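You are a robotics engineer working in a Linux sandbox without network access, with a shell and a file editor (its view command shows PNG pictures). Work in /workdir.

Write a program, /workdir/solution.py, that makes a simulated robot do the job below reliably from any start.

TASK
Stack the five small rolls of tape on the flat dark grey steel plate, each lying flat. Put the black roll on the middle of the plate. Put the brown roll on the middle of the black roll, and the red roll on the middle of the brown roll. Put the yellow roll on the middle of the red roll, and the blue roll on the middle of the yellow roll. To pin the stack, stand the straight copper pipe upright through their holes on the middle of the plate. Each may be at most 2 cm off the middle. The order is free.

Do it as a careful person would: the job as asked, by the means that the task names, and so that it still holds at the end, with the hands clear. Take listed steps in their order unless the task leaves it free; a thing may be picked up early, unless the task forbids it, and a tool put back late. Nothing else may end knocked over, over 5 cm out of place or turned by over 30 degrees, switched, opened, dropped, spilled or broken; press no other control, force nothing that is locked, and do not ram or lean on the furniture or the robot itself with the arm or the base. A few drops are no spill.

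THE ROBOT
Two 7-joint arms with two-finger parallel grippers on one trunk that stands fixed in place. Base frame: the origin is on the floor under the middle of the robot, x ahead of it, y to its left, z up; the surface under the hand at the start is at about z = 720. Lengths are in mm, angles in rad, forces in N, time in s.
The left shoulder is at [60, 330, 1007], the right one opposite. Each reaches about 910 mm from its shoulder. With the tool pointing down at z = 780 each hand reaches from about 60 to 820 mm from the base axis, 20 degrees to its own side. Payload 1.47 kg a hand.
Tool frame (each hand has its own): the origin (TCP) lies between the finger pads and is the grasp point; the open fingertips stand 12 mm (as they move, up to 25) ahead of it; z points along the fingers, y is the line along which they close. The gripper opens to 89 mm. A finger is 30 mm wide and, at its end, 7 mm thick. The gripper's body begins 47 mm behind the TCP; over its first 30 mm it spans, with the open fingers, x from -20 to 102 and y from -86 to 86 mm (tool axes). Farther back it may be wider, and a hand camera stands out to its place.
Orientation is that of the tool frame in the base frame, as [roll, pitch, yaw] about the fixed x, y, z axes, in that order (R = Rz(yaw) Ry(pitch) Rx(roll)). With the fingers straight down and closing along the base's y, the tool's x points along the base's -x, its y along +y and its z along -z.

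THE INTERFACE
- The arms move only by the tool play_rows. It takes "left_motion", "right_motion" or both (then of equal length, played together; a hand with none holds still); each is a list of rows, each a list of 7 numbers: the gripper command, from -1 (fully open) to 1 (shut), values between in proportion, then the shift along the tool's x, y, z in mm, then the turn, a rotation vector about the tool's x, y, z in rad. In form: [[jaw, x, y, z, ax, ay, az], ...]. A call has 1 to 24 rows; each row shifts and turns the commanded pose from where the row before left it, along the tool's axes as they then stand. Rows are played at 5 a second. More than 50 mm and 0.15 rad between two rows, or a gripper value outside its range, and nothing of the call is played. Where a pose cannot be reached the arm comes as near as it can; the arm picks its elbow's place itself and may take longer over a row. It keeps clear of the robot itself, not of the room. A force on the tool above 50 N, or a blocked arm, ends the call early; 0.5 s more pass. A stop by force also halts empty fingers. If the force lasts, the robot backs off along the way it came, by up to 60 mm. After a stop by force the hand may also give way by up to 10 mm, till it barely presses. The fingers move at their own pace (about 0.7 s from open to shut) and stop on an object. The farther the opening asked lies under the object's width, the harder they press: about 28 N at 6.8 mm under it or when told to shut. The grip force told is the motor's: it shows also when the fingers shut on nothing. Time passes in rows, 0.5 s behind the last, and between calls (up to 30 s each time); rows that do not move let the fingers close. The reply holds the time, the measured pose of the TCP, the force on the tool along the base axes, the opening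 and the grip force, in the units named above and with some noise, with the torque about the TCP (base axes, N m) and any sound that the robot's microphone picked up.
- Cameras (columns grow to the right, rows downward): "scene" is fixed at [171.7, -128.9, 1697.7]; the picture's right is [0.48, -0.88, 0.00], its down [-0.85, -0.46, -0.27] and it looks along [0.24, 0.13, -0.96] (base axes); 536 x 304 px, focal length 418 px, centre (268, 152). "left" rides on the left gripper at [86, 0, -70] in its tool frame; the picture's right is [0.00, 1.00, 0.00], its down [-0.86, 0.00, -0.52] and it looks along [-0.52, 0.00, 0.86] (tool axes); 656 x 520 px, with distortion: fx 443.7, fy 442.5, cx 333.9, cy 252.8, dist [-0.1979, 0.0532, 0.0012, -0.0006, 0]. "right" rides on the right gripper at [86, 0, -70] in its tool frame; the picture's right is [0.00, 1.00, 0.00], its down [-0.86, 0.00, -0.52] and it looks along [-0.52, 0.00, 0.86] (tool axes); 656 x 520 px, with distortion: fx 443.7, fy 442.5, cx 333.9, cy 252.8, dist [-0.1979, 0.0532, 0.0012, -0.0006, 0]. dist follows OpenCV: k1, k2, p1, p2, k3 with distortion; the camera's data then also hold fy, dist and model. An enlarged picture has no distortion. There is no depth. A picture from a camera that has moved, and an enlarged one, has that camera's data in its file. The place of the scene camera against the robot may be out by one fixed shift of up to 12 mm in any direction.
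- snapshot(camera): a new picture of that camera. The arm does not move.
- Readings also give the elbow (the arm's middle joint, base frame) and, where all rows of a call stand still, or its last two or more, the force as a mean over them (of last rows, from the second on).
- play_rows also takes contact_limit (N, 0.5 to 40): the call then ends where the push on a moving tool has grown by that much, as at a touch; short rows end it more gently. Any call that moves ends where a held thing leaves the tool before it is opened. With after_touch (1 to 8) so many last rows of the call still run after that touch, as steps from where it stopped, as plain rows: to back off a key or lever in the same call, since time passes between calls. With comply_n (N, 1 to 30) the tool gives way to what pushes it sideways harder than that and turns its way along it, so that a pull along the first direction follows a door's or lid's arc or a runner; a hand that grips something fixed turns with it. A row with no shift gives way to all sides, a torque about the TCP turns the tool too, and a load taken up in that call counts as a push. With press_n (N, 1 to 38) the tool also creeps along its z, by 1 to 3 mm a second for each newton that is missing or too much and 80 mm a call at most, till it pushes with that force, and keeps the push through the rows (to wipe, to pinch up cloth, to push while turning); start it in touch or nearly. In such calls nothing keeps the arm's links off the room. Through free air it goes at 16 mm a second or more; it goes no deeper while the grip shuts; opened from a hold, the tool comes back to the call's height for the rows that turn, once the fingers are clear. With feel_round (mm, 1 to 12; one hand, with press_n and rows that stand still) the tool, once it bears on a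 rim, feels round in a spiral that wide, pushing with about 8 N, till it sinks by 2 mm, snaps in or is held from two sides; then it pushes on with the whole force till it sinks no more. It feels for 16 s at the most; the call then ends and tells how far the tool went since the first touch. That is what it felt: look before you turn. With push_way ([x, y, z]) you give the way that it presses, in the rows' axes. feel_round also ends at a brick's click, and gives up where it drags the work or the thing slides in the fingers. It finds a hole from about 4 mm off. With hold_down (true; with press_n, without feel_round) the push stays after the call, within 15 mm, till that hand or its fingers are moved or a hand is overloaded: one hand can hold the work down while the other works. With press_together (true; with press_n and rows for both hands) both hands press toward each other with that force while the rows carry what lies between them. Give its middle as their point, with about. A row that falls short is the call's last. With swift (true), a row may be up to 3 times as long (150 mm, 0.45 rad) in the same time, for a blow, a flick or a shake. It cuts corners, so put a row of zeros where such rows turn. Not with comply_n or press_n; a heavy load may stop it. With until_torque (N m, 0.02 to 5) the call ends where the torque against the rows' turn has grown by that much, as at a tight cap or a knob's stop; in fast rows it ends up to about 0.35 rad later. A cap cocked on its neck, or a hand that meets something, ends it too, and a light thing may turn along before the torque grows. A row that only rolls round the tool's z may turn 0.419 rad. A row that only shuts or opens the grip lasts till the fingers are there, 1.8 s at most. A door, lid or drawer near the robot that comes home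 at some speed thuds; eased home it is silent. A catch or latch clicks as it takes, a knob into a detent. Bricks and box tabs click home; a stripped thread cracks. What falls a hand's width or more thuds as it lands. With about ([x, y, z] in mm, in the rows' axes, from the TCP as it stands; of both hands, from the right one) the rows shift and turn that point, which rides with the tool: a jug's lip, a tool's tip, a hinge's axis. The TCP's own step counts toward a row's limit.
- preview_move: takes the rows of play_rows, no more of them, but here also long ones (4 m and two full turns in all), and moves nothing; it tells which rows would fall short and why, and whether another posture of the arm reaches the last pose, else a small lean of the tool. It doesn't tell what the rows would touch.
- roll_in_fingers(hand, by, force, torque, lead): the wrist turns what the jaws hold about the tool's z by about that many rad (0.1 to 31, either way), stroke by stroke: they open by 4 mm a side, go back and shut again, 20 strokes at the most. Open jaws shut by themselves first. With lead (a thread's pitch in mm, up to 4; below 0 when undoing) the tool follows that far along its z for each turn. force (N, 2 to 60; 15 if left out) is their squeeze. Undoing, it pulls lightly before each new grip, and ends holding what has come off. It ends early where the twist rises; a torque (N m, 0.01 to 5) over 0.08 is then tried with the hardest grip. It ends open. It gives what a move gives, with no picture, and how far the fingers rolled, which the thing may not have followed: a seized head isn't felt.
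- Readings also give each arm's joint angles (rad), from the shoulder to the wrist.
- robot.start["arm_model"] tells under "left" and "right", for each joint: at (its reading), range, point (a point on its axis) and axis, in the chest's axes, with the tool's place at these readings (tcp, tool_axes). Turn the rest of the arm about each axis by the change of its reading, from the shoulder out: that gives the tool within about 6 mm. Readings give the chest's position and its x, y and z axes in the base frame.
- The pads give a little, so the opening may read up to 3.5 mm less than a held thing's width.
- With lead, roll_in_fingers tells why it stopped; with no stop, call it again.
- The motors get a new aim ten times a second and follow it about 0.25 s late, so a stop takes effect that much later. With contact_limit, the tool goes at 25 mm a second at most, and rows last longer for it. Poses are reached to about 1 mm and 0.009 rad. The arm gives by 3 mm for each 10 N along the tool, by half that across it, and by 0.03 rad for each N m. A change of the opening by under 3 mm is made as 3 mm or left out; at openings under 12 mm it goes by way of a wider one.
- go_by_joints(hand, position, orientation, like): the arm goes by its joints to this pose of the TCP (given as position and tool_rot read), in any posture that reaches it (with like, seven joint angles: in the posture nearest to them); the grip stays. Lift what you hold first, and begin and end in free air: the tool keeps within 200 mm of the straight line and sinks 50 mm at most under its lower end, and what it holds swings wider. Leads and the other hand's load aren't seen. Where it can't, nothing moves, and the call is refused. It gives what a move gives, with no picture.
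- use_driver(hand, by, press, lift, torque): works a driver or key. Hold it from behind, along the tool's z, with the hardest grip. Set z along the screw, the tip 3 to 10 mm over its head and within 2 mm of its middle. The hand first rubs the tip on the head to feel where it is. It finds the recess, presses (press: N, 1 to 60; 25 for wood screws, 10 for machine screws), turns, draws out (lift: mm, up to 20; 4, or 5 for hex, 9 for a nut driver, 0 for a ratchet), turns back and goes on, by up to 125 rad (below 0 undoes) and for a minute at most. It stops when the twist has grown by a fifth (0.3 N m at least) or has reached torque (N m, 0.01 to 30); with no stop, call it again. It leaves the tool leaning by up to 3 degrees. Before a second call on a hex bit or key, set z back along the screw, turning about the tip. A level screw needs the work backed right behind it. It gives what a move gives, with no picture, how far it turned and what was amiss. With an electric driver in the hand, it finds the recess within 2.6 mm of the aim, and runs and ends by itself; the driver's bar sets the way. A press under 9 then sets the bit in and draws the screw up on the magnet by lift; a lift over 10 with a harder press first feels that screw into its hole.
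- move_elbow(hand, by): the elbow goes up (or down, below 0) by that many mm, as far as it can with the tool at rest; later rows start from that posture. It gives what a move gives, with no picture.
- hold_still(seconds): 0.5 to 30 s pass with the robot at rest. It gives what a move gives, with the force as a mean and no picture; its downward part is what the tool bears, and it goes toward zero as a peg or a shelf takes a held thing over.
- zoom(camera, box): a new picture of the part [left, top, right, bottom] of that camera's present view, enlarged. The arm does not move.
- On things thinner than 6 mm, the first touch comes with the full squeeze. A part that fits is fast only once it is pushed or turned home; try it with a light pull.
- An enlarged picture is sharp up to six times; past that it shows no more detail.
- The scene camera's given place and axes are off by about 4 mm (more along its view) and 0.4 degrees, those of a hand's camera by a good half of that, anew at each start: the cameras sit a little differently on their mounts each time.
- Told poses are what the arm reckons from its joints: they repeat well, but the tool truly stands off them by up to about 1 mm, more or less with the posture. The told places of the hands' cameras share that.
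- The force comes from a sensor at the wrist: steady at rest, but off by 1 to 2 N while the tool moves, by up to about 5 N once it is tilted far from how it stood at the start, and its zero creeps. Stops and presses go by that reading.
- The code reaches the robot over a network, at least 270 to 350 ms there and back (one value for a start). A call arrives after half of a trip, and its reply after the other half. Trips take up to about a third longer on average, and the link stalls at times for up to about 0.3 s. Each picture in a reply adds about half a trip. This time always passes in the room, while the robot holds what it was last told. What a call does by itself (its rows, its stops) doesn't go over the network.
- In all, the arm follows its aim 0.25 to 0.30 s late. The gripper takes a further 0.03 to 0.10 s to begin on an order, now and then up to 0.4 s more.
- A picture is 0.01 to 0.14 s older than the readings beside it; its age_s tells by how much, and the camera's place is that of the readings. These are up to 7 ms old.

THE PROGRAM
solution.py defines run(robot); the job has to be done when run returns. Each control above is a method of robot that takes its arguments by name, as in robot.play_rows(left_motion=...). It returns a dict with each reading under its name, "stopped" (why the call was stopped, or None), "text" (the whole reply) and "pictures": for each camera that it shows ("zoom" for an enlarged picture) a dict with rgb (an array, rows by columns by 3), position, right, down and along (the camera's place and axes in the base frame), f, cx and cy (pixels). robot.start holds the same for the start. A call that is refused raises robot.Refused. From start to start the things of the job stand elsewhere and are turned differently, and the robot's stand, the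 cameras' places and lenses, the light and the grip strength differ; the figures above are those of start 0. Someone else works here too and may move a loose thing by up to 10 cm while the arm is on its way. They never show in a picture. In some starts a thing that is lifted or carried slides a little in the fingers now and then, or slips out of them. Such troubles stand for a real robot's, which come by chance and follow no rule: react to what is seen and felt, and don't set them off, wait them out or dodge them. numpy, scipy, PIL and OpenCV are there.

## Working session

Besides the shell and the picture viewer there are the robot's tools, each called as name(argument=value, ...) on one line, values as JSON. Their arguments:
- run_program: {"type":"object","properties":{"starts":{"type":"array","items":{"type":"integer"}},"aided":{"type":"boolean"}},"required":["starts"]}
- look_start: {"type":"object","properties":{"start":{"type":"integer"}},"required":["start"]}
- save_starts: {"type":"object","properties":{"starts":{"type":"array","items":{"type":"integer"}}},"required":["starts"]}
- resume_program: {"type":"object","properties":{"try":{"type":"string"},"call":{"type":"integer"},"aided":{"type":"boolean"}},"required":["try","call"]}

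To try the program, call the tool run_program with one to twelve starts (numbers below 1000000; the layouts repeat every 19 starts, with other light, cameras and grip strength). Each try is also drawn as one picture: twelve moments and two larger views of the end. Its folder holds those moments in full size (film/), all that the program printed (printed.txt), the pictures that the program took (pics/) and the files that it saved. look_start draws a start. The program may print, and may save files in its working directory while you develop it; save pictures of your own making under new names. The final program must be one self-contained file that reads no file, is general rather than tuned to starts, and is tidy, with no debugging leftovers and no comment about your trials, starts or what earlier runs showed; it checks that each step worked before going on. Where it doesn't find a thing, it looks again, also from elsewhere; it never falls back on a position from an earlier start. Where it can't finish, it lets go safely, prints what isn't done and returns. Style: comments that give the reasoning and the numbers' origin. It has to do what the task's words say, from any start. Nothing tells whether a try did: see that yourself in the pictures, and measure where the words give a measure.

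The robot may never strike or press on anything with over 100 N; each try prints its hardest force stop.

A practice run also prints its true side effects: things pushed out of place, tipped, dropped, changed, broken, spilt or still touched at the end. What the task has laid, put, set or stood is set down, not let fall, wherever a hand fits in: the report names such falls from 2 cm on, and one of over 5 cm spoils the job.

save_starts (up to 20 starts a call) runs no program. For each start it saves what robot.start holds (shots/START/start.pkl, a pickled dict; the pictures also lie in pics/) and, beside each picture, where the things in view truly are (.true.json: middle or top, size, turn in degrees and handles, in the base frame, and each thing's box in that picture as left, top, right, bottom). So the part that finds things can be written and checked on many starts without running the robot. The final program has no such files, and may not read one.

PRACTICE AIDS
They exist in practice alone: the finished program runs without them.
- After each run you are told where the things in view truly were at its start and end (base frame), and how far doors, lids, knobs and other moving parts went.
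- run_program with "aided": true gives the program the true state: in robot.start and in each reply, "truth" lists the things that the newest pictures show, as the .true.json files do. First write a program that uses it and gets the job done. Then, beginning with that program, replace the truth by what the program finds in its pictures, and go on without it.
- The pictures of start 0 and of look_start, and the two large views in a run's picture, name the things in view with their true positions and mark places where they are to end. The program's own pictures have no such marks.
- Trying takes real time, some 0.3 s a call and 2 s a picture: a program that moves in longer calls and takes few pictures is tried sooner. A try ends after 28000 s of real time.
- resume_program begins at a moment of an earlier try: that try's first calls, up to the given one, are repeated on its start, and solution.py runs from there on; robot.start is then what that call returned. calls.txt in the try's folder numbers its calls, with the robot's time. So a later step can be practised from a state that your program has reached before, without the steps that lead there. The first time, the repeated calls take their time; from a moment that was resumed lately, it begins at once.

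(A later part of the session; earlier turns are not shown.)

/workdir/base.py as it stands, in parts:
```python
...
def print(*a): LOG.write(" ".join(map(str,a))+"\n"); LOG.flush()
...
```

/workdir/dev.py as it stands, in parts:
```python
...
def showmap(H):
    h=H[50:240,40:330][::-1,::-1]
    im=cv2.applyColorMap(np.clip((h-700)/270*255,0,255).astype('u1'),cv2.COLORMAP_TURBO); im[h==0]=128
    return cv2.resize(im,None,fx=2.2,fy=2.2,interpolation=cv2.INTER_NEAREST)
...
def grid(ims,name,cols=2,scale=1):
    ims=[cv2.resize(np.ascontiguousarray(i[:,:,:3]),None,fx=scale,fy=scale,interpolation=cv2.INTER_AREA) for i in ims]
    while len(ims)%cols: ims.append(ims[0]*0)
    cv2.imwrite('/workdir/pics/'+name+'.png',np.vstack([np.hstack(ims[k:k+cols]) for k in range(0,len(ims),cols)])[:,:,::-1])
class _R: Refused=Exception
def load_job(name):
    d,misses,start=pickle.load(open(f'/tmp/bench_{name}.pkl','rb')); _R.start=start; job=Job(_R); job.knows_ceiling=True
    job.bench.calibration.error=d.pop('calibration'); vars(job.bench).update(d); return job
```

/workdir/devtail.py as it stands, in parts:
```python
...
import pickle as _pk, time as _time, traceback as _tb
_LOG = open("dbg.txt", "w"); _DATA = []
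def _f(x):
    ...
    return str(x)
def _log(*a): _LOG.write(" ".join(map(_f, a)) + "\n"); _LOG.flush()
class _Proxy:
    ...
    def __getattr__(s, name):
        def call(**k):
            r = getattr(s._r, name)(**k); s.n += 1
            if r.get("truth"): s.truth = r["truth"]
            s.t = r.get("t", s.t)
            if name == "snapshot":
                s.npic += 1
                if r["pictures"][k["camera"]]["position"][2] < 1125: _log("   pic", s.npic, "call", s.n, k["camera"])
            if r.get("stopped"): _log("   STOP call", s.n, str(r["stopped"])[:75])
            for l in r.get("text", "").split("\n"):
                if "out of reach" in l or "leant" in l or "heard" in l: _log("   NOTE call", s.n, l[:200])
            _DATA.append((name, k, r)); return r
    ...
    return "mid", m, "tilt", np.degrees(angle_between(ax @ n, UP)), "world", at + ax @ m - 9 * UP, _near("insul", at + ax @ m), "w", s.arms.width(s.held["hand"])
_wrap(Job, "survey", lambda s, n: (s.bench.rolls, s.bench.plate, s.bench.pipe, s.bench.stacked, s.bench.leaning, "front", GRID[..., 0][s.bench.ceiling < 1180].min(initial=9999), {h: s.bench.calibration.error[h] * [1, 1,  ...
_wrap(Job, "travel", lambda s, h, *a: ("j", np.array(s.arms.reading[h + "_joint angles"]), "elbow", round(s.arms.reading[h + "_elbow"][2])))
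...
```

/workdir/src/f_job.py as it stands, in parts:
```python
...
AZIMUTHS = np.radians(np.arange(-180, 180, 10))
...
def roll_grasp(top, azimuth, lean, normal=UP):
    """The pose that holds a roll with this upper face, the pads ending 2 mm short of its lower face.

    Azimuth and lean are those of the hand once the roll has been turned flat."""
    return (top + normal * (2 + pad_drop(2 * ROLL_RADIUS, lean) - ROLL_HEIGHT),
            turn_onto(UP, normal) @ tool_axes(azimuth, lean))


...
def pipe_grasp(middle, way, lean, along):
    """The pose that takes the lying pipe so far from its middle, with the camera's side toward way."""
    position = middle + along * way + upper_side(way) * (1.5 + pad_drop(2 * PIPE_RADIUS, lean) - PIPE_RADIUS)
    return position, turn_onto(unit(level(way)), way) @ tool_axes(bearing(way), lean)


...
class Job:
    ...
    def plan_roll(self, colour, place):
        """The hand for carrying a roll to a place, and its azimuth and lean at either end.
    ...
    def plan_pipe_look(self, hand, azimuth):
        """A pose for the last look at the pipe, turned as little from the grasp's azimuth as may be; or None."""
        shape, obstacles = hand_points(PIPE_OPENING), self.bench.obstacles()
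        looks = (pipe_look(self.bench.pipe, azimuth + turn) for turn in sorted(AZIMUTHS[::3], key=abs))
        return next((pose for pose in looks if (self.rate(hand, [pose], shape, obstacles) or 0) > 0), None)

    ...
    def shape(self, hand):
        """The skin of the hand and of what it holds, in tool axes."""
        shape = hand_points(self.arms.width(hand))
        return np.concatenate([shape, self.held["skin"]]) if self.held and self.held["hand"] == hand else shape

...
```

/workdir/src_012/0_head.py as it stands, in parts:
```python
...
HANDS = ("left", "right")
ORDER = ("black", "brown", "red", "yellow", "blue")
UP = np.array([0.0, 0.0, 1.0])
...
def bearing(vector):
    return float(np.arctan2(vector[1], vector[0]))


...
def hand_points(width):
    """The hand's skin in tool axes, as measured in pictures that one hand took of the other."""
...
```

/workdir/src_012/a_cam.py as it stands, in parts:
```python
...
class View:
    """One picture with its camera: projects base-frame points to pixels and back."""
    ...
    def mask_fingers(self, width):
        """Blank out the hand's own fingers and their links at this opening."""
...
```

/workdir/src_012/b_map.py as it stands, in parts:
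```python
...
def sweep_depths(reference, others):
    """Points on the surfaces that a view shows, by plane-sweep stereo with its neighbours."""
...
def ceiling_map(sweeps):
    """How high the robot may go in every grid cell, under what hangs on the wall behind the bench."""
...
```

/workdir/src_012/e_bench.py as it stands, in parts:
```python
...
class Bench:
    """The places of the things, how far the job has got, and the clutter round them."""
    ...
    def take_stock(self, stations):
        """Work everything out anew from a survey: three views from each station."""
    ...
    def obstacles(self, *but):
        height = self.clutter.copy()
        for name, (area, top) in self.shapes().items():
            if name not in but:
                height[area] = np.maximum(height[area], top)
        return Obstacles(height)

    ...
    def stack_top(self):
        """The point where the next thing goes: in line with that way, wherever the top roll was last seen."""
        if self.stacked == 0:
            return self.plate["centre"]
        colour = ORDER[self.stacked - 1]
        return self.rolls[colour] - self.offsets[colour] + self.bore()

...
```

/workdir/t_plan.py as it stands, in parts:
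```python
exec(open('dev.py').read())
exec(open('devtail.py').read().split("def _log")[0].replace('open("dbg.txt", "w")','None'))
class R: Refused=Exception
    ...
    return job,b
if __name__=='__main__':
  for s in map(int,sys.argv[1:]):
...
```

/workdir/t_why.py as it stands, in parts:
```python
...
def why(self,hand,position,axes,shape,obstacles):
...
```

View /workdir/pics/ends.png

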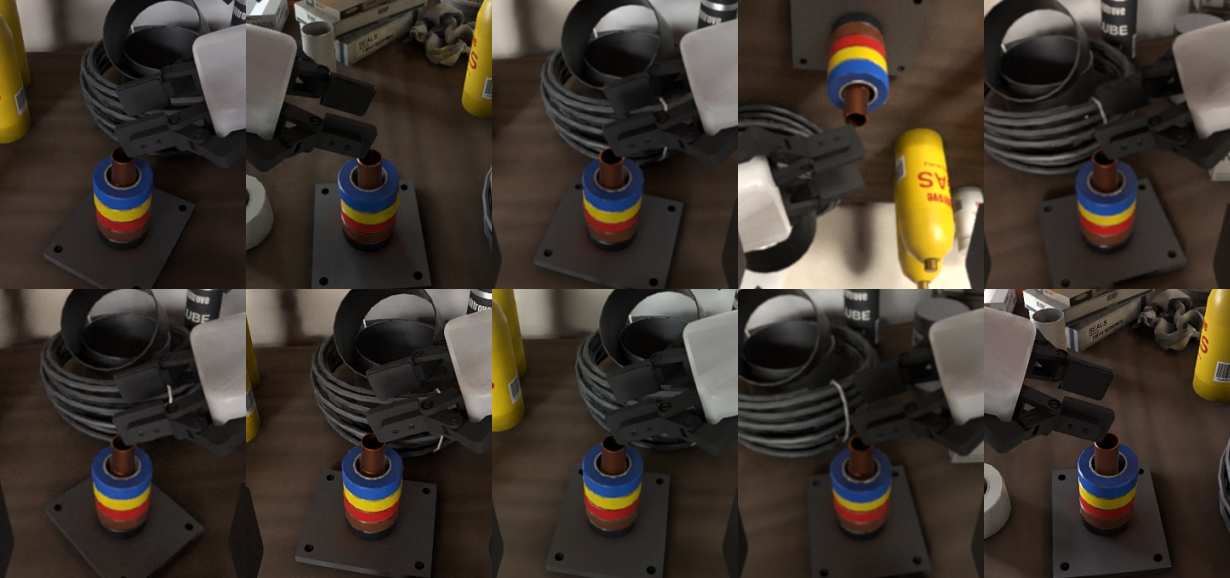

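run_program(starts=[110,111,112,113,114,115,116,117,118,218,316,427])

```text
start 110: the program ran to its end; ended at 366 s after 173 calls; force stops 0; side effects: none; picture: runs/013_start110/film.png
truly, at the start (base frame, mm): insulating tape middle [437.0, -303.0, 729.0], turned -91.0 degrees; steel wall plate middle [693.0, -76.0, 726.0], turned 152.0 degrees; insulating tape middle [655.0, 73.0, 729.0], turned 172.0 degrees; insulating tape middle [551.0, -195.0, 729.0], turned -3.0 degrees; insulating tape middle [663.0, 179.0, 729.0], turned 39.0 degrees; insulating tape middle [444.0, -214.0, 729.0], turned -40.0 degrees; copper joint middle [443.0, 70.0, 731.0], turned -90.0 degrees; additive bottle middle [589.0, -381.0, 805.0], turned -132.0 degrees; additive bottle middle [499.0, -471.0, 805.0], turned -132.0 degrees; duct tape middle [530.0, -20.0, 743.0], turned -125.0 degrees; large brass nipple middle [470.0, 245.0, 745.0], turned -30.0 degrees; large waste socket middle [620.0, 270.0, 768.0], turned -152.0 degrees; medium brass nipple middle [530.0, 270.0, 740.0], turned 10.0 degrees; brass elbow middle [445.0, -70.0, 735.0], turned -134.0 degrees; flux tin middle [760.0, -280.0, 835.0], turned -130.0 degrees; large brass nipple middle [450.0, 290.0, 745.0], turned -50.0 degrees
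truly, at the end (base frame, mm): insulating tape middle [693.0, -75.0, 741.0], turned -121.0 degrees; steel wall plate middle [693.0, -76.0, 726.0], turned 152.0 degrees; insulating tape middle [694.0, -75.0, 759.0], turned 159.0 degrees; insulating tape middle [695.0, -74.0, 777.0], turned -3.0 degrees; insulating tape middle [696.0, -75.0, 796.0], turned -72.0 degrees; insulating tape middle [695.0, -75.0, 814.0], turned -40.0 degrees; copper joint middle [694.0, -77.0, 792.0], turned 157.0 degrees; additive bottle middle [499.0, -471.0, 805.0], turned -132.0 degrees; additive bottle middle [589.0, -381.0, 805.0], turned -132.0 degrees; large brass nipple middle [440.0, 335.0, 745.0], turned -70.0 degrees; large brass nipple middle [450.0, 290.0, 745.0], turned -50.0 degrees; medium brass nipple middle [450.0, 375.0, 740.0], turned -90.0 degrees; large brass nipple middle [470.0, 245.0, 745.0], turned -30.0 degrees; medium brass nipple middle [510.0, 320.0, 740.0], turned -10.0 degrees; medium brass nipple middle [530.0, 270.0, 740.0], turned 10.0 degrees; large waste socket middle [620.0, 270.0, 768.0], turned -152.0 degrees
Done: five rolls stacked and pinned.

start 111: the program ran to its end; ended at 357 s after 181 calls; force stops 0; side effects: none; picture: runs/013_start111/film.png
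truly, at the start (base frame, mm): insulating tape middle [440.0, -293.0, 729.0], turned 164.0 degrees; steel wall plate middle [701.0, -42.0, 726.0], turned -12.0 degrees; insulating tape middle [514.0, 165.0, 729.0], turned -80.0 degrees; insulating tape middle [638.0, -213.0, 729.0], turned -156.0 degrees; insulating tape middle [611.0, 121.0, 729.0], turned -26.0 degrees; insulating tape middle [499.0, -179.0, 729.0], turned 5.0 degrees; copper joint middle [443.0, 70.0, 731.0], turned -90.0 degrees; additive bottle middle [589.0, -381.0, 805.0], turned -132.0 degrees; large waste socket middle [620.0, 270.0, 768.0], turned -152.0 degrees; additive bottle middle [499.0, -471.0, 805.0], turned -132.0 degrees; medium brass nipple middle [530.0, 270.0, 740.0], turned 10.0 degrees; large brass nipple middle [470.0, 245.0, 745.0], turned -30.0 degrees; large brass nipple middle [450.0, 290.0, 745.0], turned -50.0 degrees; medium brass nipple middle [510.0, 320.0, 740.0], turned -10.0 degrees; large brass nipple middle [440.0, 335.0, 745.0], turned -70.0 degrees; flux tin middle [760.0, -280.0, 835.0], turned -130.0 degrees
truly, at the end (base frame, mm): insulating tape middle [701.0, -42.0, 741.0], turned 174.0 degrees; steel wall plate middle [701.0, -42.0, 726.0], turned -12.0 degrees; insulating tape middle [702.0, -42.0, 759.0], turned -73.0 degrees; insulating tape middle [701.0, -42.0, 777.0], turned -146.0 degrees; insulating tape middle [703.0, -43.0, 796.0], turned -40.0 degrees; insulating tape middle [702.0, -42.0, 814.0], turned 5.0 degrees; copper joint middle [702.0, -42.0, 792.0], turned 174.0 degrees; additive bottle middle [499.0, -471.0, 805.0], turned -132.0 degrees; additive bottle middle [589.0, -381.0, 805.0], turned -132.0 degrees; large brass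 nipple middle [440.0, 335.0, 745.0], turned -70.0 degrees; large brass nipple middle [450.0, 290.0, 745.0], turned -50.0 degrees; medium brass nipple middle [450.0, 375.0, 740.0], turned -90.0 degrees; large brass nipple middle [470.0, 245.0, 745.0], turned -30.0 degrees; medium brass nipple middle [510.0, 320.0, 740.0], turned -10.0 degrees; medium brass nipple middle [530.0, 270.0, 740.0], turned 10.0 degrees; large waste socket middle [620.0, 270.0, 768.0], turned -152.0 degrees
Done: five rolls stacked and pinned.

start 112: the program ran to its end; ended at 583 s after 280 calls; force stops 0; side effects: none; picture: runs/013_start112/film.png
truly, at the start (base frame, mm): insulating tape middle [467.0, -309.0, 729.0], turned 122.0 degrees; steel wall plate middle [696.0, -40.0, 726.0], turned -102.0 degrees; insulating tape middle [751.0, 153.0, 729.0], turned 141.0 degrees; insulating tape middle [587.0, -224.0, 729.0], turned -170.0 degrees; insulating tape middle [518.0, 142.0, 729.0], turned -65.0 degrees; insulating tape middle [455.0, -161.0, 729.0], turned -95.0 degrees; copper joint middle [443.0, 70.0, 731.0], turned -90.0 degrees; large brass nipple middle [470.0, 245.0, 745.0], turned -30.0 degrees; large brass nipple middle [450.0, 290.0, 745.0], turned -50.0 degrees; brass elbow middle [445.0, -70.0, 735.0], turned -134.0 degrees; medium brass nipple middle [530.0, 270.0, 740.0], turned 10.0 degrees; large brass nipple middle [440.0, 335.0, 745.0], turned -70.0 degrees; large waste socket middle [620.0, 270.0, 768.0], turned -152.0 degrees; duct tape middle [530.0, -20.0, 743.0], turned -125.0 degrees; medium brass nipple middle [510.0, 320.0, 740.0], turned -10.0 degrees; additive bottle middle [589.0, -381.0, 805.0], turned -132.0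 degrees
truly, at the end (base frame, mm): insulating tape middle [697.0, -39.0, 741.0], turned 146.0 degrees; steel wall plate middle [696.0, -40.0, 726.0], turned -102.0 degrees; insulating tape middle [698.0, -38.0, 759.0], turned 121.0 degrees; insulating tape middle [698.0, -38.0, 777.0], turned -141.0 degrees; insulating tape middle [698.0, -38.0, 796.0], turned -94.0 degrees; insulating tape middle [698.0, -38.0, 814.0], turned -106.0 degrees; copper joint middle [698.0, -38.0, 792.0], turned 174.0 degrees; additive bottle middle [499.0, -471.0, 805.0], turned -132.0 degrees; additive bottle middle [589.0, -381.0, 805.0], turned -132.0 degrees; large brass nipple middle [440.0, 335.0, 745.0], turned -70.0 degrees; large brass nipple middle [450.0, 290.0, 745.0], turned -50.0 degrees; medium brass nipple middle [450.0, 375.0, 740.0], turned -90.0 degrees; large brass nipple middle [470.0, 245.0, 745.0], turned -30.0 degrees; medium brass nipple middle [510.0, 320.0, 740.0], turned -10.0 degrees; medium brass nipple middle [530.0, 270.0, 740.0], turned 10.0 degrees; large waste socket middle [620.0, 270.0, 768.0], turned -152.0 degrees
Setback: the black roll isn't held as it should be
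Setback: the yellow roll isn't held as it should be
Done: five rolls stacked and pinned.

start 113: the program ran to its end; ended at 365 s after 173 calls; force stops 0; side effects: none; picture: runs/013_start113/film.png
truly, at the start (base frame, mm): insulating tape middle [379.0, -251.0, 729.0], turned -51.0 degrees; steel wall plate middle [666.0, -26.0, 726.0], turned 90.0 degrees; insulating tape middle [628.0, 88.0, 729.0], turned -2.0 degrees; insulating tape middle [530.0, -190.0, 729.0], turned 142.0 degrees; insulating tape middle [408.0, 151.0, 729.0], turned -25.0 degrees; insulating tape middle [395.0, -160.0, 729.0], turned 16.0 degrees; copper joint middle [393.0, 70.0, 731.0], turned -90.0 degrees; brass elbow middle [395.0, -70.0, 735.0], turned -134.0 degrees; duct tape middle [480.0, -20.0, 743.0], turned -125.0 degrees; large brass nipple middle [420.0, 245.0, 745.0], turned -30.0 degrees; medium brass nipple middle [480.0, 270.0, 740.0], turned 10.0 degrees; large waste socket middle [570.0, 270.0, 768.0], turned -152.0 degrees; large brass nipple middle [400.0, 290.0, 745.0], turned -50.0 degrees; additive bottle middle [539.0, -381.0, 805.0], turned -132.0 degrees; medium brass nipple middle [460.0, 320.0, 740.0], turned -10.0 degrees; large brass nipple middle [390.0, 335.0, 745.0], turned -70.0 degrees
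truly, at the end (base frame, mm): insulating tape middle [666.0, -26.0, 741.0], turned -20.0 degrees; steel wall plate middle [666.0, -26.0, 726.0], turned 90.0 degrees; insulating tape middle [667.0, -26.0, 759.0], turned 49.0 degrees; insulating tape middle [668.0, -25.0, 777.0], turned -169.0 degrees; insulating tape middle [668.0, -26.0, 796.0], turned -46.0 degrees; insulating tape middle [668.0, -25.0, 814.0], turned 16.0 degrees; copper joint middle [668.0, -25.0, 792.0], turned 176.0 degrees; additive bottle middle [539.0, -381.0, 805.0], turned -132.0 degrees; additive bottle middle [449.0, -471.0, 805.0], turned -132.0 degrees; large brass nipple middle [390.0, 335.0, 745.0], turned -70.0 degrees; large brass nipple middle [400.0, 290.0, 745.0], turned -50.0 degrees; medium brass nipple middle [460.0, 320.0, 740.0], turned -10.0 degrees; large waste socket middle [570.0, 270.0, 768.0], turned -152.0 degrees; medium brass nipple middle [400.0, 375.0, 740.0], turned -90.0 degrees; paper tape middle [650.0, 430.0, 831.0], turned -152.0 degrees; large brass nipple middle [420.0, 245.0, 745.0], turned -30.0 degrees
Done: five rolls stacked and pinned.

start 114: the program ran to its end; ended at 1262 s after 604 calls; force stops 0; side effects: none; picture: runs/013_start114/film.png
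truly, at the start (base frame, mm): insulating tape middle [345.0, -350.0, 729.0], turned -143.0 degrees; steel wall plate middle [598.0, -90.0, 726.0], turned -74.0 degrees; insulating tape middle [553.0, 167.0, 729.0], turned -8.0 degrees; insulating tape middle [463.0, -227.0, 729.0], turned 51.0 degrees; insulating tape middle [365.0, 152.0, 729.0], turned 51.0 degrees; insulating tape middle [359.0, -244.0, 729.0], turned 145.0 degrees; copper joint middle [343.0, 70.0, 731.0], turned -90.0 degrees; additive bottle middle [489.0, -381.0, 805.0], turned -132.0 degrees; flux tin middle [660.0, -280.0, 835.0], turned -130.0 degrees; additive bottle middle [399.0, -471.0, 805.0], turned -132.0 degrees; small carton middle [660.0, -283.0, 760.0], turned -110.0 degrees; spray can middle [660.0, -505.0, 840.0], turned -135.0 degrees; large waste socket middle [520.0, 270.0, 768.0], turned -152.0 degrees; duct tape middle [430.0, -20.0, 743.0], turned -125.0 degrees; large brass nipple middle [370.0, 245.0, 745.0], turned -30.0 degrees; medium brass nipple middle [430.0, 270.0, 740.0], turned 10.0 degrees
truly, at the end (base frame, mm): insulating tape middle [597.0, -91.0, 741.0], turned -163.0 degrees; steel wall plate middle [598.0, -90.0, 726.0], turned -74.0 degrees; insulating tape middle [598.0, -90.0, 759.0], turned -21.0 degrees; insulating tape middle [598.0, -90.0, 777.0], turned 61.0 degrees; insulating tape middle [599.0, -89.0, 796.0], turned 11.0 degrees; insulating tape middle [599.0, -89.0, 814.0], turned 165.0 degrees; copper joint middle [632.0, -53.0, 743.0], turned -96.0 degrees; additive bottle middle [489.0, -381.0, 805.0], turned -132.0 degrees; paper tape middle [600.0, 430.0, 831.0], turned -152.0 degrees; additive bottle middle [399.0, -471.0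, 805.0], turned -132.0 degrees; large waste socket middle [520.0, 270.0, 768.0], turned -152.0 degrees; small carton middle [600.0, 427.0, 808.0], turned -140.0 degrees; flux tin middle [660.0, -280.0, 835.0], turned -130.0 degrees; medium brass nipple middle [410.0, 320.0, 740.0], turned -10.0 degrees; medium brass nipple middle [430.0, 270.0, 740.0], turned 10.0 degrees; large brass nipple middle [350.0, 290.0, 745.0], turned -50.0 degrees
Setback: the brown roll isn't held as it should be
Setback: the pipe isn't held as it should be
Setback: no hand can get at the pipe
Setback: no hand can get at the pipe
Setback: no hand can get at the pipe
Setback: no hand can get at the pipe
Setback: no hand can get at the pipe
Setback: no hand can get at the pipe
Setback: no hand can get at the pipe
Setback: no hand can get at the pipe
Setback: no hand can get at the pipe
Setback: no hand can get at the pipe
Not done: the pipe isn't standing in the stack

start 115: the program ran to its end; ended at 358 s after 171 calls; force stops 0; side effects: none; picture: runs/013_start115/film.png
truly, at the start (base frame, mm): insulating tape middle [404.0, -304.0, 729.0], turned 12.0 degrees; steel wall plate middle [658.0, -6.0, 726.0], turned -83.0 degrees; insulating tape middle [606.0, 146.0, 729.0], turned 170.0 degrees; insulating tape middle [588.0, -194.0, 729.0], turned -161.0 degrees; insulating tape middle [530.0, 92.0, 729.0], turned -92.0 degrees; insulating tape middle [446.0, -175.0, 729.0], turned 106.0 degrees; copper joint middle [393.0, 70.0, 731.0], turned -90.0 degrees; additive bottle middle [539.0, -381.0, 805.0], turned -132.0 degrees; additive bottle middle [449.0, -471.0, 805.0], turned -132.0 degrees; flux tin middle [710.0, -280.0, 835.0], turned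 -130.0 degrees; duct tape middle [480.0, -20.0, 743.0], turned -125.0 degrees; large brass nipple middle [420.0, 245.0, 745.0], turned -30.0 degrees; large waste socket middle [570.0, 270.0, 768.0], turned -152.0 degrees; medium brass nipple middle [480.0, 270.0, 740.0], turned 10.0 degrees; large brass nipple middle [400.0, 290.0, 745.0], turned -50.0 degrees; brass elbow middle [395.0, -70.0, 735.0], turned -134.0 degrees
truly, at the end (base frame, mm): insulating tape middle [658.0, -5.0, 741.0], turned 43.0 degrees; steel wall plate middle [658.0, -6.0, 726.0], turned -83.0 degrees; insulating tape middle [660.0, -5.0, 759.0], turned 160.0 degrees; insulating tape middle [659.0, -4.0, 777.0], turned -141.0 degrees; insulating tape middle [659.0, -4.0, 796.0], turned -102.0 degrees; insulating tape middle [660.0, -5.0, 814.0], turned 116.0 degrees; copper joint middle [660.0, -2.0, 792.0], turned 163.0 degrees; additive bottle middle [539.0, -381.0, 805.0], turned -132.0 degrees; additive bottle middle [449.0, -471.0, 805.0], turned -132.0 degrees; large brass nipple middle [390.0, 335.0, 745.0], turned -70.0 degrees; large brass nipple middle [400.0, 290.0, 745.0], turned -50.0 degrees; medium brass nipple middle [460.0, 320.0, 740.0], turned -10.0 degrees; large waste socket middle [570.0, 270.0, 768.0], turned -152.0 degrees; medium brass nipple middle [400.0, 375.0, 740.0], turned -90.0 degrees; large brass nipple middle [420.0, 245.0, 745.0], turned -30.0 degrees; medium brass nipple middle [480.0, 270.0, 740.0], turned 10.0 degrees
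Done: five rolls stacked and pinned.

start 116: the program ran to its end; ended at 346 s after 167 calls; force stops 0; side effects: none; picture: runs/013_start116/film.png
truly, at the start (base frame, mm): insulating tape middle [403.0, -299.0, 729.0], turned -93.0 degrees; steel wall plate middle [664.0, -40.0, 726.0], turned 175.0 degrees; insulating tape middle [659.0, 147.0, 729.0], turned -153.0 degrees; insulating tape middle [596.0, -174.0, 729.0], turned 162.0 degrees; insulating tape middle [435.0, 160.0, 729.0], turned -21.0 degrees; insulating tape middle [506.0, -144.0, 729.0], turned 122.0 degrees; copper joint middle [393.0, 70.0, 731.0], turned -90.0 degrees; additive bottle middle [539.0, -381.0, 805.0], turned -132.0 degrees; additive bottle middle [449.0, -471.0, 805.0], turned -132.0 degrees; large waste socket middle [570.0, 270.0, 768.0], turned -152.0 degrees; flux tin middle [710.0, -280.0, 835.0], turned -130.0 degrees; medium brass nipple middle [480.0, 270.0, 740.0], turned 10.0 degrees; large brass nipple middle [420.0, 245.0, 745.0], turned -30.0 degrees; duct tape middle [480.0, -20.0, 743.0], turned -125.0 degrees; large brass nipple middle [400.0, 290.0, 745.0], turned -50.0 degrees; medium brass nipple middle [460.0, 320.0, 740.0], turned -10.0 degrees
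truly, at the end (base frame, mm): insulating tape middle [665.0, -40.0, 741.0], turned -63.0 degrees; steel wall plate middle [664.0, -40.0, 726.0], turned 175.0 degrees; insulating tape middle [665.0, -40.0, 759.0], turned -163.0 degrees; insulating tape middle [666.0, -39.0, 777.0], turned 172.0 degrees; insulating tape middle [666.0, -39.0, 796.0], turned -50.0 degrees; insulating tape middle [666.0, -39.0, 814.0], turned 122.0 degrees; copper joint middle [666.0, -39.0, 792.0], turned 171.0 degrees; additive bottle middle [539.0, -381.0, 805.0], turned -132.0 degrees; additive bottle middle [449.0, -471.0, 805.0], turned -132.0 degrees; large brass nipple middle [390.0, 335.0, 745.0], turned -70.0 degrees; large brass nipple middle [400.0, 290.0, 745.0], turned -50.0 degrees; medium brass nipple middle [460.0, 320.0, 740.0], turned -10.0 degrees; large waste socket middle [570.0, 270.0, 768.0], turned -152.0 degrees; medium brass nipple middle [400.0, 375.0, 740.0], turned -90.0 degrees; large brass nipple middle [420.0, 245.0, 745.0], turned -30.0 degrees; paper tape middle [650.0, 430.0, 831.0], turned -152.0 degrees
Done: five rolls stacked and pinned.

start 117: the program ran to its end; ended at 350 s after 162 calls; force stops 0; side effects: none; picture: runs/013_start117/film.png
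truly, at the start (base frame, mm): insulating tape middle [395.0, -350.0, 729.0], turned -143.0 degrees; steel wall plate middle [671.0, -87.0, 726.0], turned 93.0 degrees; insulating tape middle [708.0, 141.0, 729.0], turned 42.0 degrees; insulating tape middle [385.0, -225.0, 729.0], turned -120.0 degrees; insulating tape middle [620.0, 91.0, 729.0], turned -96.0 degrees; insulating tape middle [469.0, -178.0, 729.0], turned -89.0 degrees; copper joint middle [393.0, 70.0, 731.0], turned -90.0 degrees; additive bottle middle [539.0, -381.0, 805.0], turned -132.0 degrees; large brass nipple middle [420.0, 245.0, 745.0], turned -30.0 degrees; additive bottle middle [449.0, -471.0, 805.0], turned -132.0 degrees; medium brass nipple middle [480.0, 270.0, 740.0], turned 10.0 degrees; large waste socket middle [570.0, 270.0, 768.0], turned -152.0 degrees; large brass nipple middle [400.0, 290.0, 745.0], turned -50.0 degrees; duct tape middle [480.0, -20.0, 743.0], turned -125.0 degrees; medium brass nipple middle [460.0, 320.0, 740.0], turned -10.0 degrees; large brass nipple middle [390.0, 335.0, 745.0], turned -70.0 degrees
truly, at the end (base frame, mm): insulating tape middle [671.0, -88.0, 741.0], turned -123.0 degrees; steel wall plate middle [671.0, -87.0, 726.0], turned 93.0 degrees; insulating tape middle [671.0, -88.0, 759.0], turned 31.0 degrees; insulating tape middle [670.0, -88.0, 777.0], turned -121.0 degrees; insulating tape middle [671.0, -88.0, 796.0], turned -108.0 degrees; insulating tape middle [672.0, -87.0, 814.0], turned -89.0 degrees; copper joint middle [671.0, -89.0, 792.0], turned 157.0 degrees; additive bottle middle [539.0, -381.0, 805.0], turned -132.0 degrees; additive bottle middle [449.0, -471.0, 805.0], turned -132.0 degrees; large brass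 nipple middle [390.0, 335.0, 745.0], turned -70.0 degrees; large brass nipple middle [400.0, 290.0, 745.0], turned -50.0 degrees; medium brass nipple middle [460.0, 320.0, 740.0], turned -10.0 degrees; large waste socket middle [570.0, 270.0, 768.0], turned -152.0 degrees; medium brass nipple middle [400.0, 375.0, 740.0], turned -90.0 degrees; paper tape middle [650.0, 430.0, 831.0], turned -152.0 degrees; large brass nipple middle [420.0, 245.0, 745.0], turned -30.0 degrees
Done: five rolls stacked and pinned.

start 118: the program ran to its end; ended at 355 s after 170 calls; force stops 0; side effects: none; picture: runs/013_start118/film.png
truly, at the start (base frame, mm): insulating tape middle [400.0, -322.0, 729.0], turned -40.0 degrees; steel wall plate middle [651.0, -86.0, 726.0], turned -2.0 degrees; insulating tape middle [679.0, 188.0, 729.0], turned -25.0 degrees; insulating tape middle [514.0, -268.0, 729.0], turned -42.0 degrees; insulating tape middle [525.0, 98.0, 729.0], turned -27.0 degrees; insulating tape middle [382.0, -196.0, 729.0], turned -130.0 degrees; copper joint middle [393.0, 70.0, 731.0], turned -90.0 degrees; large waste socket middle [570.0, 270.0, 768.0], turned -152.0 degrees; medium brass nipple middle [480.0, 270.0, 740.0], turned 10.0 degrees; gas cartridge middle [830.0, 180.0, 822.0], turned -120.0 degrees; paper tape middle [650.0, 430.0, 831.0], turned -152.0 degrees; small carton middle [650.0, 427.0, 808.0], turned -140.0 degrees; large brass nipple middle [420.0, 245.0, 745.0], turned -30.0 degrees; medium brass nipple middle [460.0, 320.0, 740.0], turned -10.0 degrees; small carton middle [650.0, 430.0, 782.0], turned -144.0 degrees; large brass nipple middle [400.0, 290.0, 745.0], turned -50.0 degrees
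truly, at the end (base frame, mm): insulating tape middle [651.0, -85.0, 741.0], turned -20.0 degrees; steel wall plate middle [651.0, -86.0, 726.0], turned -2.0 degrees; insulating tape middle [652.0, -85.0, 759.0], turned -64.0 degrees; insulating tape middle [653.0, -85.0, 777.0], turned -2.0 degrees; insulating tape middle [652.0, -85.0, 796.0], turned -47.0 degrees; insulating tape middle [652.0, -85.0, 814.0], turned -130.0 degrees; copper joint middle [652.0, -85.0, 792.0], turned 173.0 degrees; additive bottle middle [539.0, -381.0, 805.0], turned -132.0 degrees; additive bottle middle [449.0, -471.0, 805.0], turned -132.0 degrees; large brass nipple middle [390.0, 335.0, 745.0], turned -70.0 degrees; large brass nipple middle [400.0, 290.0, 745.0], turned -50.0 degrees; medium brass nipple middle [460.0, 320.0, 740.0], turned -10.0 degrees; large waste socket middle [570.0, 270.0, 768.0], turned -152.0 degrees; medium brass nipple middle [400.0, 375.0, 740.0], turned -90.0 degrees; large brass nipple middle [420.0, 245.0, 745.0], turned -30.0 degrees; paper tape middle [650.0, 430.0, 831.0], turned -152.0 degrees
Done: five rolls stacked and pinned.

start 218: the program ran to its end; ended at 403 s after 189 calls; force stops 0; side effects: none; picture: runs/013_start218/film.png
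truly, at the start (base frame, mm): insulating tape middle [392.0, -328.0, 729.0], turned 126.0 degrees; steel wall plate middle [659.0, -62.0, 726.0], turned -95.0 degrees; insulating tape middle [687.0, 93.0, 729.0], turned -159.0 degrees; insulating tape middle [677.0, -396.0, 729.0], turned -85.0 degrees; insulating tape middle [659.0, 216.0, 729.0], turned -44.0 degrees; insulating tape middle [432.0, -235.0, 729.0], turned -21.0 degrees; copper joint middle [393.0, 70.0, 731.0], turned -90.0 degrees; additive bottle middle [539.0, -381.0, 805.0], turned -132.0 degrees; additive bottle middle [449.0, -471.0, 805.0], turned -132.0 degrees; large waste socket middle [570.0, 270.0, 768.0], turned -152.0 degrees; flux tin middle [710.0, -280.0, 835.0], turned -130.0 degrees; spray can middle [710.0, -505.0, 840.0], turned -135.0 degrees; gas cartridge middle [830.0, 180.0, 822.0], turned -120.0 degrees; small carton middle [710.0, -283.0, 760.0], turned -110.0 degrees; medium brass nipple middle [480.0, 270.0, 740.0], turned 10.0 degrees; large brass nipple middle [420.0, 245.0, 745.0], turned -30.0 degrees
truly, at the end (base frame, mm): insulating tape middle [659.0, -61.0, 741.0], turned 147.0 degrees; steel wall plate middle [659.0, -62.0, 726.0], turned -95.0 degrees; insulating tape middle [660.0, -61.0, 759.0], turned -112.0 degrees; insulating tape middle [660.0, -61.0, 777.0], turned 46.0 degrees; insulating tape middle [661.0, -61.0, 796.0], turned -160.0 degrees; insulating tape middle [660.0, -60.0, 814.0], turned -6.0 degrees; copper joint middle [660.0, -61.0, 792.0], turned 151.0 degrees; additive bottle middle [539.0, -381.0, 805.0], turned -132.0 degrees; additive bottle middle [449.0, -471.0, 805.0], turned -132.0 degrees; large brass nipple middle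 [390.0, 335.0, 745.0], turned -70.0 degrees; large brass nipple middle [400.0, 290.0, 745.0], turned -50.0 degrees; medium brass nipple middle [460.0, 320.0, 740.0], turned -10.0 degrees; large waste socket middle [570.0, 270.0, 768.0], turned -152.0 degrees; medium brass nipple middle [400.0, 375.0, 740.0], turned -90.0 degrees; paper tape middle [650.0, 430.0, 831.0], turned -152.0 degrees; large brass nipple middle [420.0, 245.0, 745.0], turned -30.0 degrees
Done: five rolls stacked and pinned.

start 316: the program ran to its end; ended at 345 s after 173 calls; force stops 0; side effects: none; picture: runs/013_start316/film.png
truly, at the start (base frame, mm): insulating tape middle [362.0, -327.0, 729.0], turned -134.0 degrees; steel wall plate middle [603.0, 5.0, 726.0], turned -7.0 degrees; insulating tape middle [578.0, 182.0, 729.0], turned -31.0 degrees; insulating tape middle [457.0, -216.0, 729.0], turned -13.0 degrees; insulating tape middle [472.0, 163.0, 729.0], turned 71.0 degrees; insulating tape middle [327.0, -162.0, 729.0], turned 153.0 degrees; copper joint middle [343.0, 70.0, 731.0], turned -90.0 degrees; large waste socket middle [520.0, 270.0, 768.0], turned -152.0 degrees; gas cartridge middle [780.0, 180.0, 822.0], turned -120.0 degrees; brass elbow middle [345.0, -70.0, 735.0], turned -134.0 degrees; duct tape middle [430.0, -20.0, 743.0], turned -125.0 degrees; medium brass nipple middle [430.0, 270.0, 740.0], turned 10.0 degrees; large brass nipple middle [370.0, 245.0, 745.0], turned -30.0 degrees; paper tape middle [600.0, 430.0, 831.0], turned -152.0 degrees; additive bottle middle [489.0, -381.0, 805.0], turned -132.0 degrees; small carton middle [600.0, 427.0, 808.0], turned -140.0 degrees
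truly, at the end (base frame, mm): insulating tape middle [605.0, 5.0, 741.0], turned -125.0 degrees; steel wall plate middle [603.0, 5.0, 726.0], turned -7.0 degrees; insulating tape middle [606.0, 5.0, 759.0], turned -71.0 degrees; insulating tape middle [606.0, 5.0, 777.0], turned -2.0 degrees; insulating tape middle [607.0, 5.0, 796.0], turned 51.0 degrees; insulating tape middle [607.0, 5.0, 814.0], turned -180.0 degrees; copper joint middle [606.0, 4.0, 792.0], turned 167.0 degrees; additive bottle middle [489.0, -381.0, 805.0], turned -132.0 degrees; paper tape middle [600.0, 430.0, 831.0], turned -152.0 degrees; additive bottle middle [399.0, -471.0, 805.0], turned -132.0 degrees; large waste socket middle [520.0, 270.0, 768.0], turned -152.0 degrees; small carton middle [600.0, 427.0, 808.0], turned -140.0 degrees; flux tin middle [660.0, -280.0, 835.0], turned -130.0 degrees; medium brass nipple middle [410.0, 320.0, 740.0], turned -10.0 degrees; medium brass nipple middle [430.0, 270.0, 740.0], turned 10.0 degrees; large brass nipple middle [350.0, 290.0, 745.0], turned -50.0 degrees
Done: five rolls stacked and pinned.

start 427: the program ran to its end; ended at 463 s after 214 calls; force stops 0; side effects: none; picture: runs/013_start427/film.png
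truly, at the start (base frame, mm): insulating tape middle [392.0, -328.0, 729.0], turned 126.0 degrees; steel wall plate middle [659.0, -62.0, 726.0], turned -95.0 degrees; insulating tape middle [687.0, 93.0, 729.0], turned -159.0 degrees; insulating tape middle [677.0, -396.0, 729.0], turned -85.0 degrees; insulating tape middle [659.0, 216.0, 729.0], turned -44.0 degrees; insulating tape middle [432.0, -235.0, 729.0], turned -21.0 degrees; copper joint middle [393.0, 70.0, 731.0], turned -90.0 degrees; additive bottle middle [539.0, -381.0, 805.0], turned -132.0 degrees; large waste socket middle [570.0, 270.0, 768.0], turned -152.0 degrees; additive bottle middle [449.0, -471.0, 805.0], turned -132.0 degrees; large brass nipple middle [420.0, 245.0, 745.0], turned -30.0 degrees; medium brass nipple middle [480.0, 270.0, 740.0], turned 10.0 degrees; flux tin middle [710.0, -280.0, 835.0], turned -130.0 degrees; large brass nipple middle [400.0, 290.0, 745.0], turned -50.0 degrees; medium brass nipple middle [460.0, 320.0, 740.0], turned -10.0 degrees; duct tape middle [480.0, -20.0, 743.0], turned -125.0 degrees
truly, at the end (base frame, mm): insulating tape middle [658.0, -60.0, 741.0], turned 97.0 degrees; steel wall plate middle [659.0, -62.0, 726.0], turned -95.0 degrees; insulating tape middle [659.0, -61.0, 759.0], turned -168.0 degrees; insulating tape middle [659.0, -60.0, 777.0], turned 55.0 degrees; insulating tape middle [660.0, -60.0, 796.0], turned -174.0 degrees; insulating tape middle [660.0, -59.0, 814.0], turned -11.0 degrees; copper joint middle [658.0, -62.0, 792.0], turned -93.0 degrees; additive bottle middle [540.0, -381.0, 805.0], turned -132.0 degrees; additive bottle middle [449.0, -471.0, 805.0], turned -132.0 degrees; large brass nipple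 middle [390.0, 335.0, 745.0], turned -70.0 degrees; large brass nipple middle [400.0, 290.0, 745.0], turned -50.0 degrees; medium brass nipple middle [460.0, 320.0, 740.0], turned -10.0 degrees; large waste socket middle [570.0, 270.0, 768.0], turned -152.0 degrees; medium brass nipple middle [400.0, 375.0, 740.0], turned -90.0 degrees; paper tape middle [650.0, 430.0, 831.0], turned -152.0 degrees; large brass nipple middle [420.0, 245.0, 745.0], turned -30.0 degrees
Setback: no hand can get at the black roll
Done: five rolls stacked and pinned.
```

```bash
cd /workdir; ls runs/013_start114/pics | sed -n '1,4p'; ls runs/013_start114/pics/*.png | wc -l; cat $(ls runs/013_start114/pics/*.json | tail -1) | tr -d ' \n' | cut -c1-500; echo; cat > fromrun.py <<'EOF'
exec(open('dev.py').read())
exec(open('devtail.py').read().split("def _log")[0].replace('open("dbg.txt", "w")','None'))
def pics(run):
    out=[]
    for f in sorted(glob.glob(f'runs/{run}/pics/*.png')):
        hand=f.split('_')[-1][:-4]
        if hand in HANDS: out.append((f,hand,json.load(open(f[:-4]+'.json'))))
    return out
def view(f,hand,j):
    v=View(dict(j,rgb=cv2.imread(f)[:,:,::-1]),hand); v.mask_fingers(89); return v
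def triples(P):
    V=[view(*p) for p in P]
    return [V[k+s:k+6:2] for k in range(0,len(V),6) for s in (0,1)]
def surveys(P):
    z=np.array([abs(p[2]['position'][2]-1130)<4 and p[2]['along'][2]<-0.99 for p in P]); out=[]; k=0
    while k<len(P):
        if z[k:k+24].sum()==24: out.append(P[k:k+24]); k+=24
        else: k+=1
    return out
def rebuild(run,which,stacked=0):
    P=pics(run); job=load_job('010_1_0'); b=job.bench=Bench()
    first=next(k for k,p in enumerate(P) if p[2]['position'][2]>1180 and p[2]['along'][2]>-0.5)
    b.ceiling=ceiling_map([sweep_depths(v[0],v[1:]) for v in triples(P[first:first+12])])
    S=surveys(P); b.take_stock(triples(S[0]))
    for w in which:
        b.stacked=stacked; b.offsets={c:np.zeros(3) for c in ORDER}; b.take_stock(triples(S[w]))
        save(job,f'{run}_{w}')
    if not which: save(job,f'{run}_0')
    return job
def save(job,name):
    d=dict(vars(job.bench)); d['calibration']=job.bench.calibration.error
    pickle.dump((d,[],_R.start),open(f'/tmp/bench_{name}.pkl','wb')); b=job.bench
    print(name,_f(b.rolls),_f(b.pipe),_f(b.plate),b.stacked,flush=True)
if __name__=='__main__': rebuild(sys.argv[1],[int(a) for a in sys.argv[3:]],int(sys.argv[2]))
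EOF
(python3 fromrun.py 013_start427 0 > /tmp/p1.txt 2>&1 &); python3 fromrun.py 013_start114 5 2 3 2>&1 | tail -5; cat /tmp/p1.txt | tail -5
```

```text
000_left.json
000_left.png
000_right.json
000_right.png
326
{"position":[401.6,-133.1,1129.6],"right":[0.6405,-0.768,0.0031],"down":[-0.768,-0.6405,0.0],"along":[0.0019,-0.0025,-1.0],"f":443.7,"cx":333.9,"cy":252.8,"fy":442.5,"dist":[-0.1979,0.0532,0.0012,-0.0006,0],"model":"radial","age_s":0.021}

013_start114_2 {blue:[598.5, -88.9, 823.0], black:[597.3, -89.8, 750.2], brown:[597.3, -89.8, 768.4], red:[597.3, -89.8, 786.6], yellow:[597.3, -89.8, 804.8]} {centre:[632.7, -54.5, 743.0], axis:[-1.0, 0.08, 0.0]} {centre:[597.3, -89.8, 732.0], turn:1.85, score:3.93} 5
013_start114_3 {blue:[598.7, -88.7, 823.0], black:[597.4, -89.8, 750.2], brown:[597.4, -89.8, 768.4], red:[597.4, -89.8, 786.6], yellow:[597.4, -89.8, 804.8]} {centre:[632.5, -56.4, 743.0], axis:[-1.0, 0.1, 0.0]} {centre:[597.4, -89.8, 732.0], turn:1.85, score:3.93} 5
013_start427_0 {black:[393.0, -328.6, 738.2], brown:[686.5, 93.2, 738.2], red:[677.8, -396.3, 738.2], yellow:[658.4, 216.4, 738.2], blue:[432.3, -235.5, 738.2]} {centre:[394.6, 68.8, 731.0], axis:[1.0, 0.0, 0.0]} {centre:[658.5, -62.4, 732.0], turn:1.50, score:3.96} 0
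```

```bash
cd /workdir; cat > t_why2.py <<'EOF'
exec(open('t_why.py').read().split("for name,c")[0])
ims=[]
for name in ('013_start114_2','013_start427_0'):
    job=load_job(name); b=job.bench; H=b.obstacles().grown[0]; im=showmap(H)
    c=np.where(np.isfinite(b.ceiling)&(b.ceiling<1150),1,0)[50:240,40:330][::-1,::-1].astype('u1'); c=cv2.resize(c,im.shape[1::-1],interpolation=cv2.INTER_NEAREST)
    im[(c>0)&(cv2.erode(c,np.ones((5,5),'u1'))==0)]=255; ims.append(im[:,:,::-1])
grid(ims,'maps',2)
job=load_job('013_start114_2'); b=job.bench; shape=hand_points(42); ob=b.obstacles('pipe')
for hand in HANDS:
    for sign in (1,-1):
        way=sign*b.pipe['axis']; print(hand,sign,'look',job.plan_pipe_look(hand,bearing(way)) is not None)
        for d in (0,20,-20,40,-35): print('    ',d,[why(job,hand,*pipe_grasp(b.pipe['centre'],way,np.radians(d),a),shape,ob) for a in (-55,-50,-25,0,25,50,55)])
job=load_job('013_start427_0'); b=job.bench
try: print(job.plan_roll('black',b.stack_top()))
except Setback as e: print(e)
ob=b.obstacles('black'); shape=hand_points(75)
for hand in HANDS:
    print(hand,[why(job,hand,*roll_grasp(b.rolls['black'],a,0.3),shape,ob) for a in AZIMUTHS[::3]])
    print(hand,[why(job,hand,*roll_grasp(b.stack_top()+18*UP,a,0.3),shape,b.obstacles('plate')) for a in AZIMUTHS[::3]])
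EOF
python3 t_why2.py | sed "s/[',]//g"
```

```text
left 1 look True
     0 [R R R O-88 O-88 O-88 O-88]
     20 [R R R R R R R]
     -20 [T T O-28 O-88 O-88 O-88 O-86]
     40 [R R R R R R R]
     -35 [T T O-41 O-77 O-88 O-88 O-88]
left -1 look True
     0 [O-88 O-88 O-88 O-88 R R R]
     20 [O-86 O-88 O-88 O-88 O-24 O-24 O-40]
     -20 [R R R R R R R]
     40 [O-88 O-88 O-88 O-78 O-48 O-37 O-51]
     -35 [R R R R R R R]
right 1 look True
     0 [T O-19 O-17 O-88 O-88 O-88 O-88]
     20 [R R R R O-88 O-88 O-88]
     -20 [T O-24 O-28 O-88 O-88 O-88 O-86]
     40 [R R R R R R R]
     -35 [T O-41 O-41 O-77 O-88 O-88 O-88]
right -1 look True
     0 [O-88 O-88 O-88 O-88 O-11 O-116 O-127]
     20 [O-86 O-88 O-88 O-88 O-24 O-24 O-40]
     -20 [O-88 O-88 O-88 R R R R]
     40 [O-88 O-88 O-88 O-78 O-48 O-37 O-51]
     -35 [R R R R R R R]
(right (np.float64(0.17453292519943295) np.float64(0.17453292519943295)) (np.float64(0.3490658503988659) np.float64(0.17453292519943295)))
left [R R ok22 ok22 ok22 ok15 ok15 R R R R R]
left [R R R ok15 ok22 ok22 ok22 ok22 R R R R]
right [T ok22 ok22 ok22 ok22 ok15 ok15 ok22 ok22 ok22 ok22 ok15]
right [R R R ok15 ok22 ok22 ok22 ok22 ok22 ok15 ok22 H]
```

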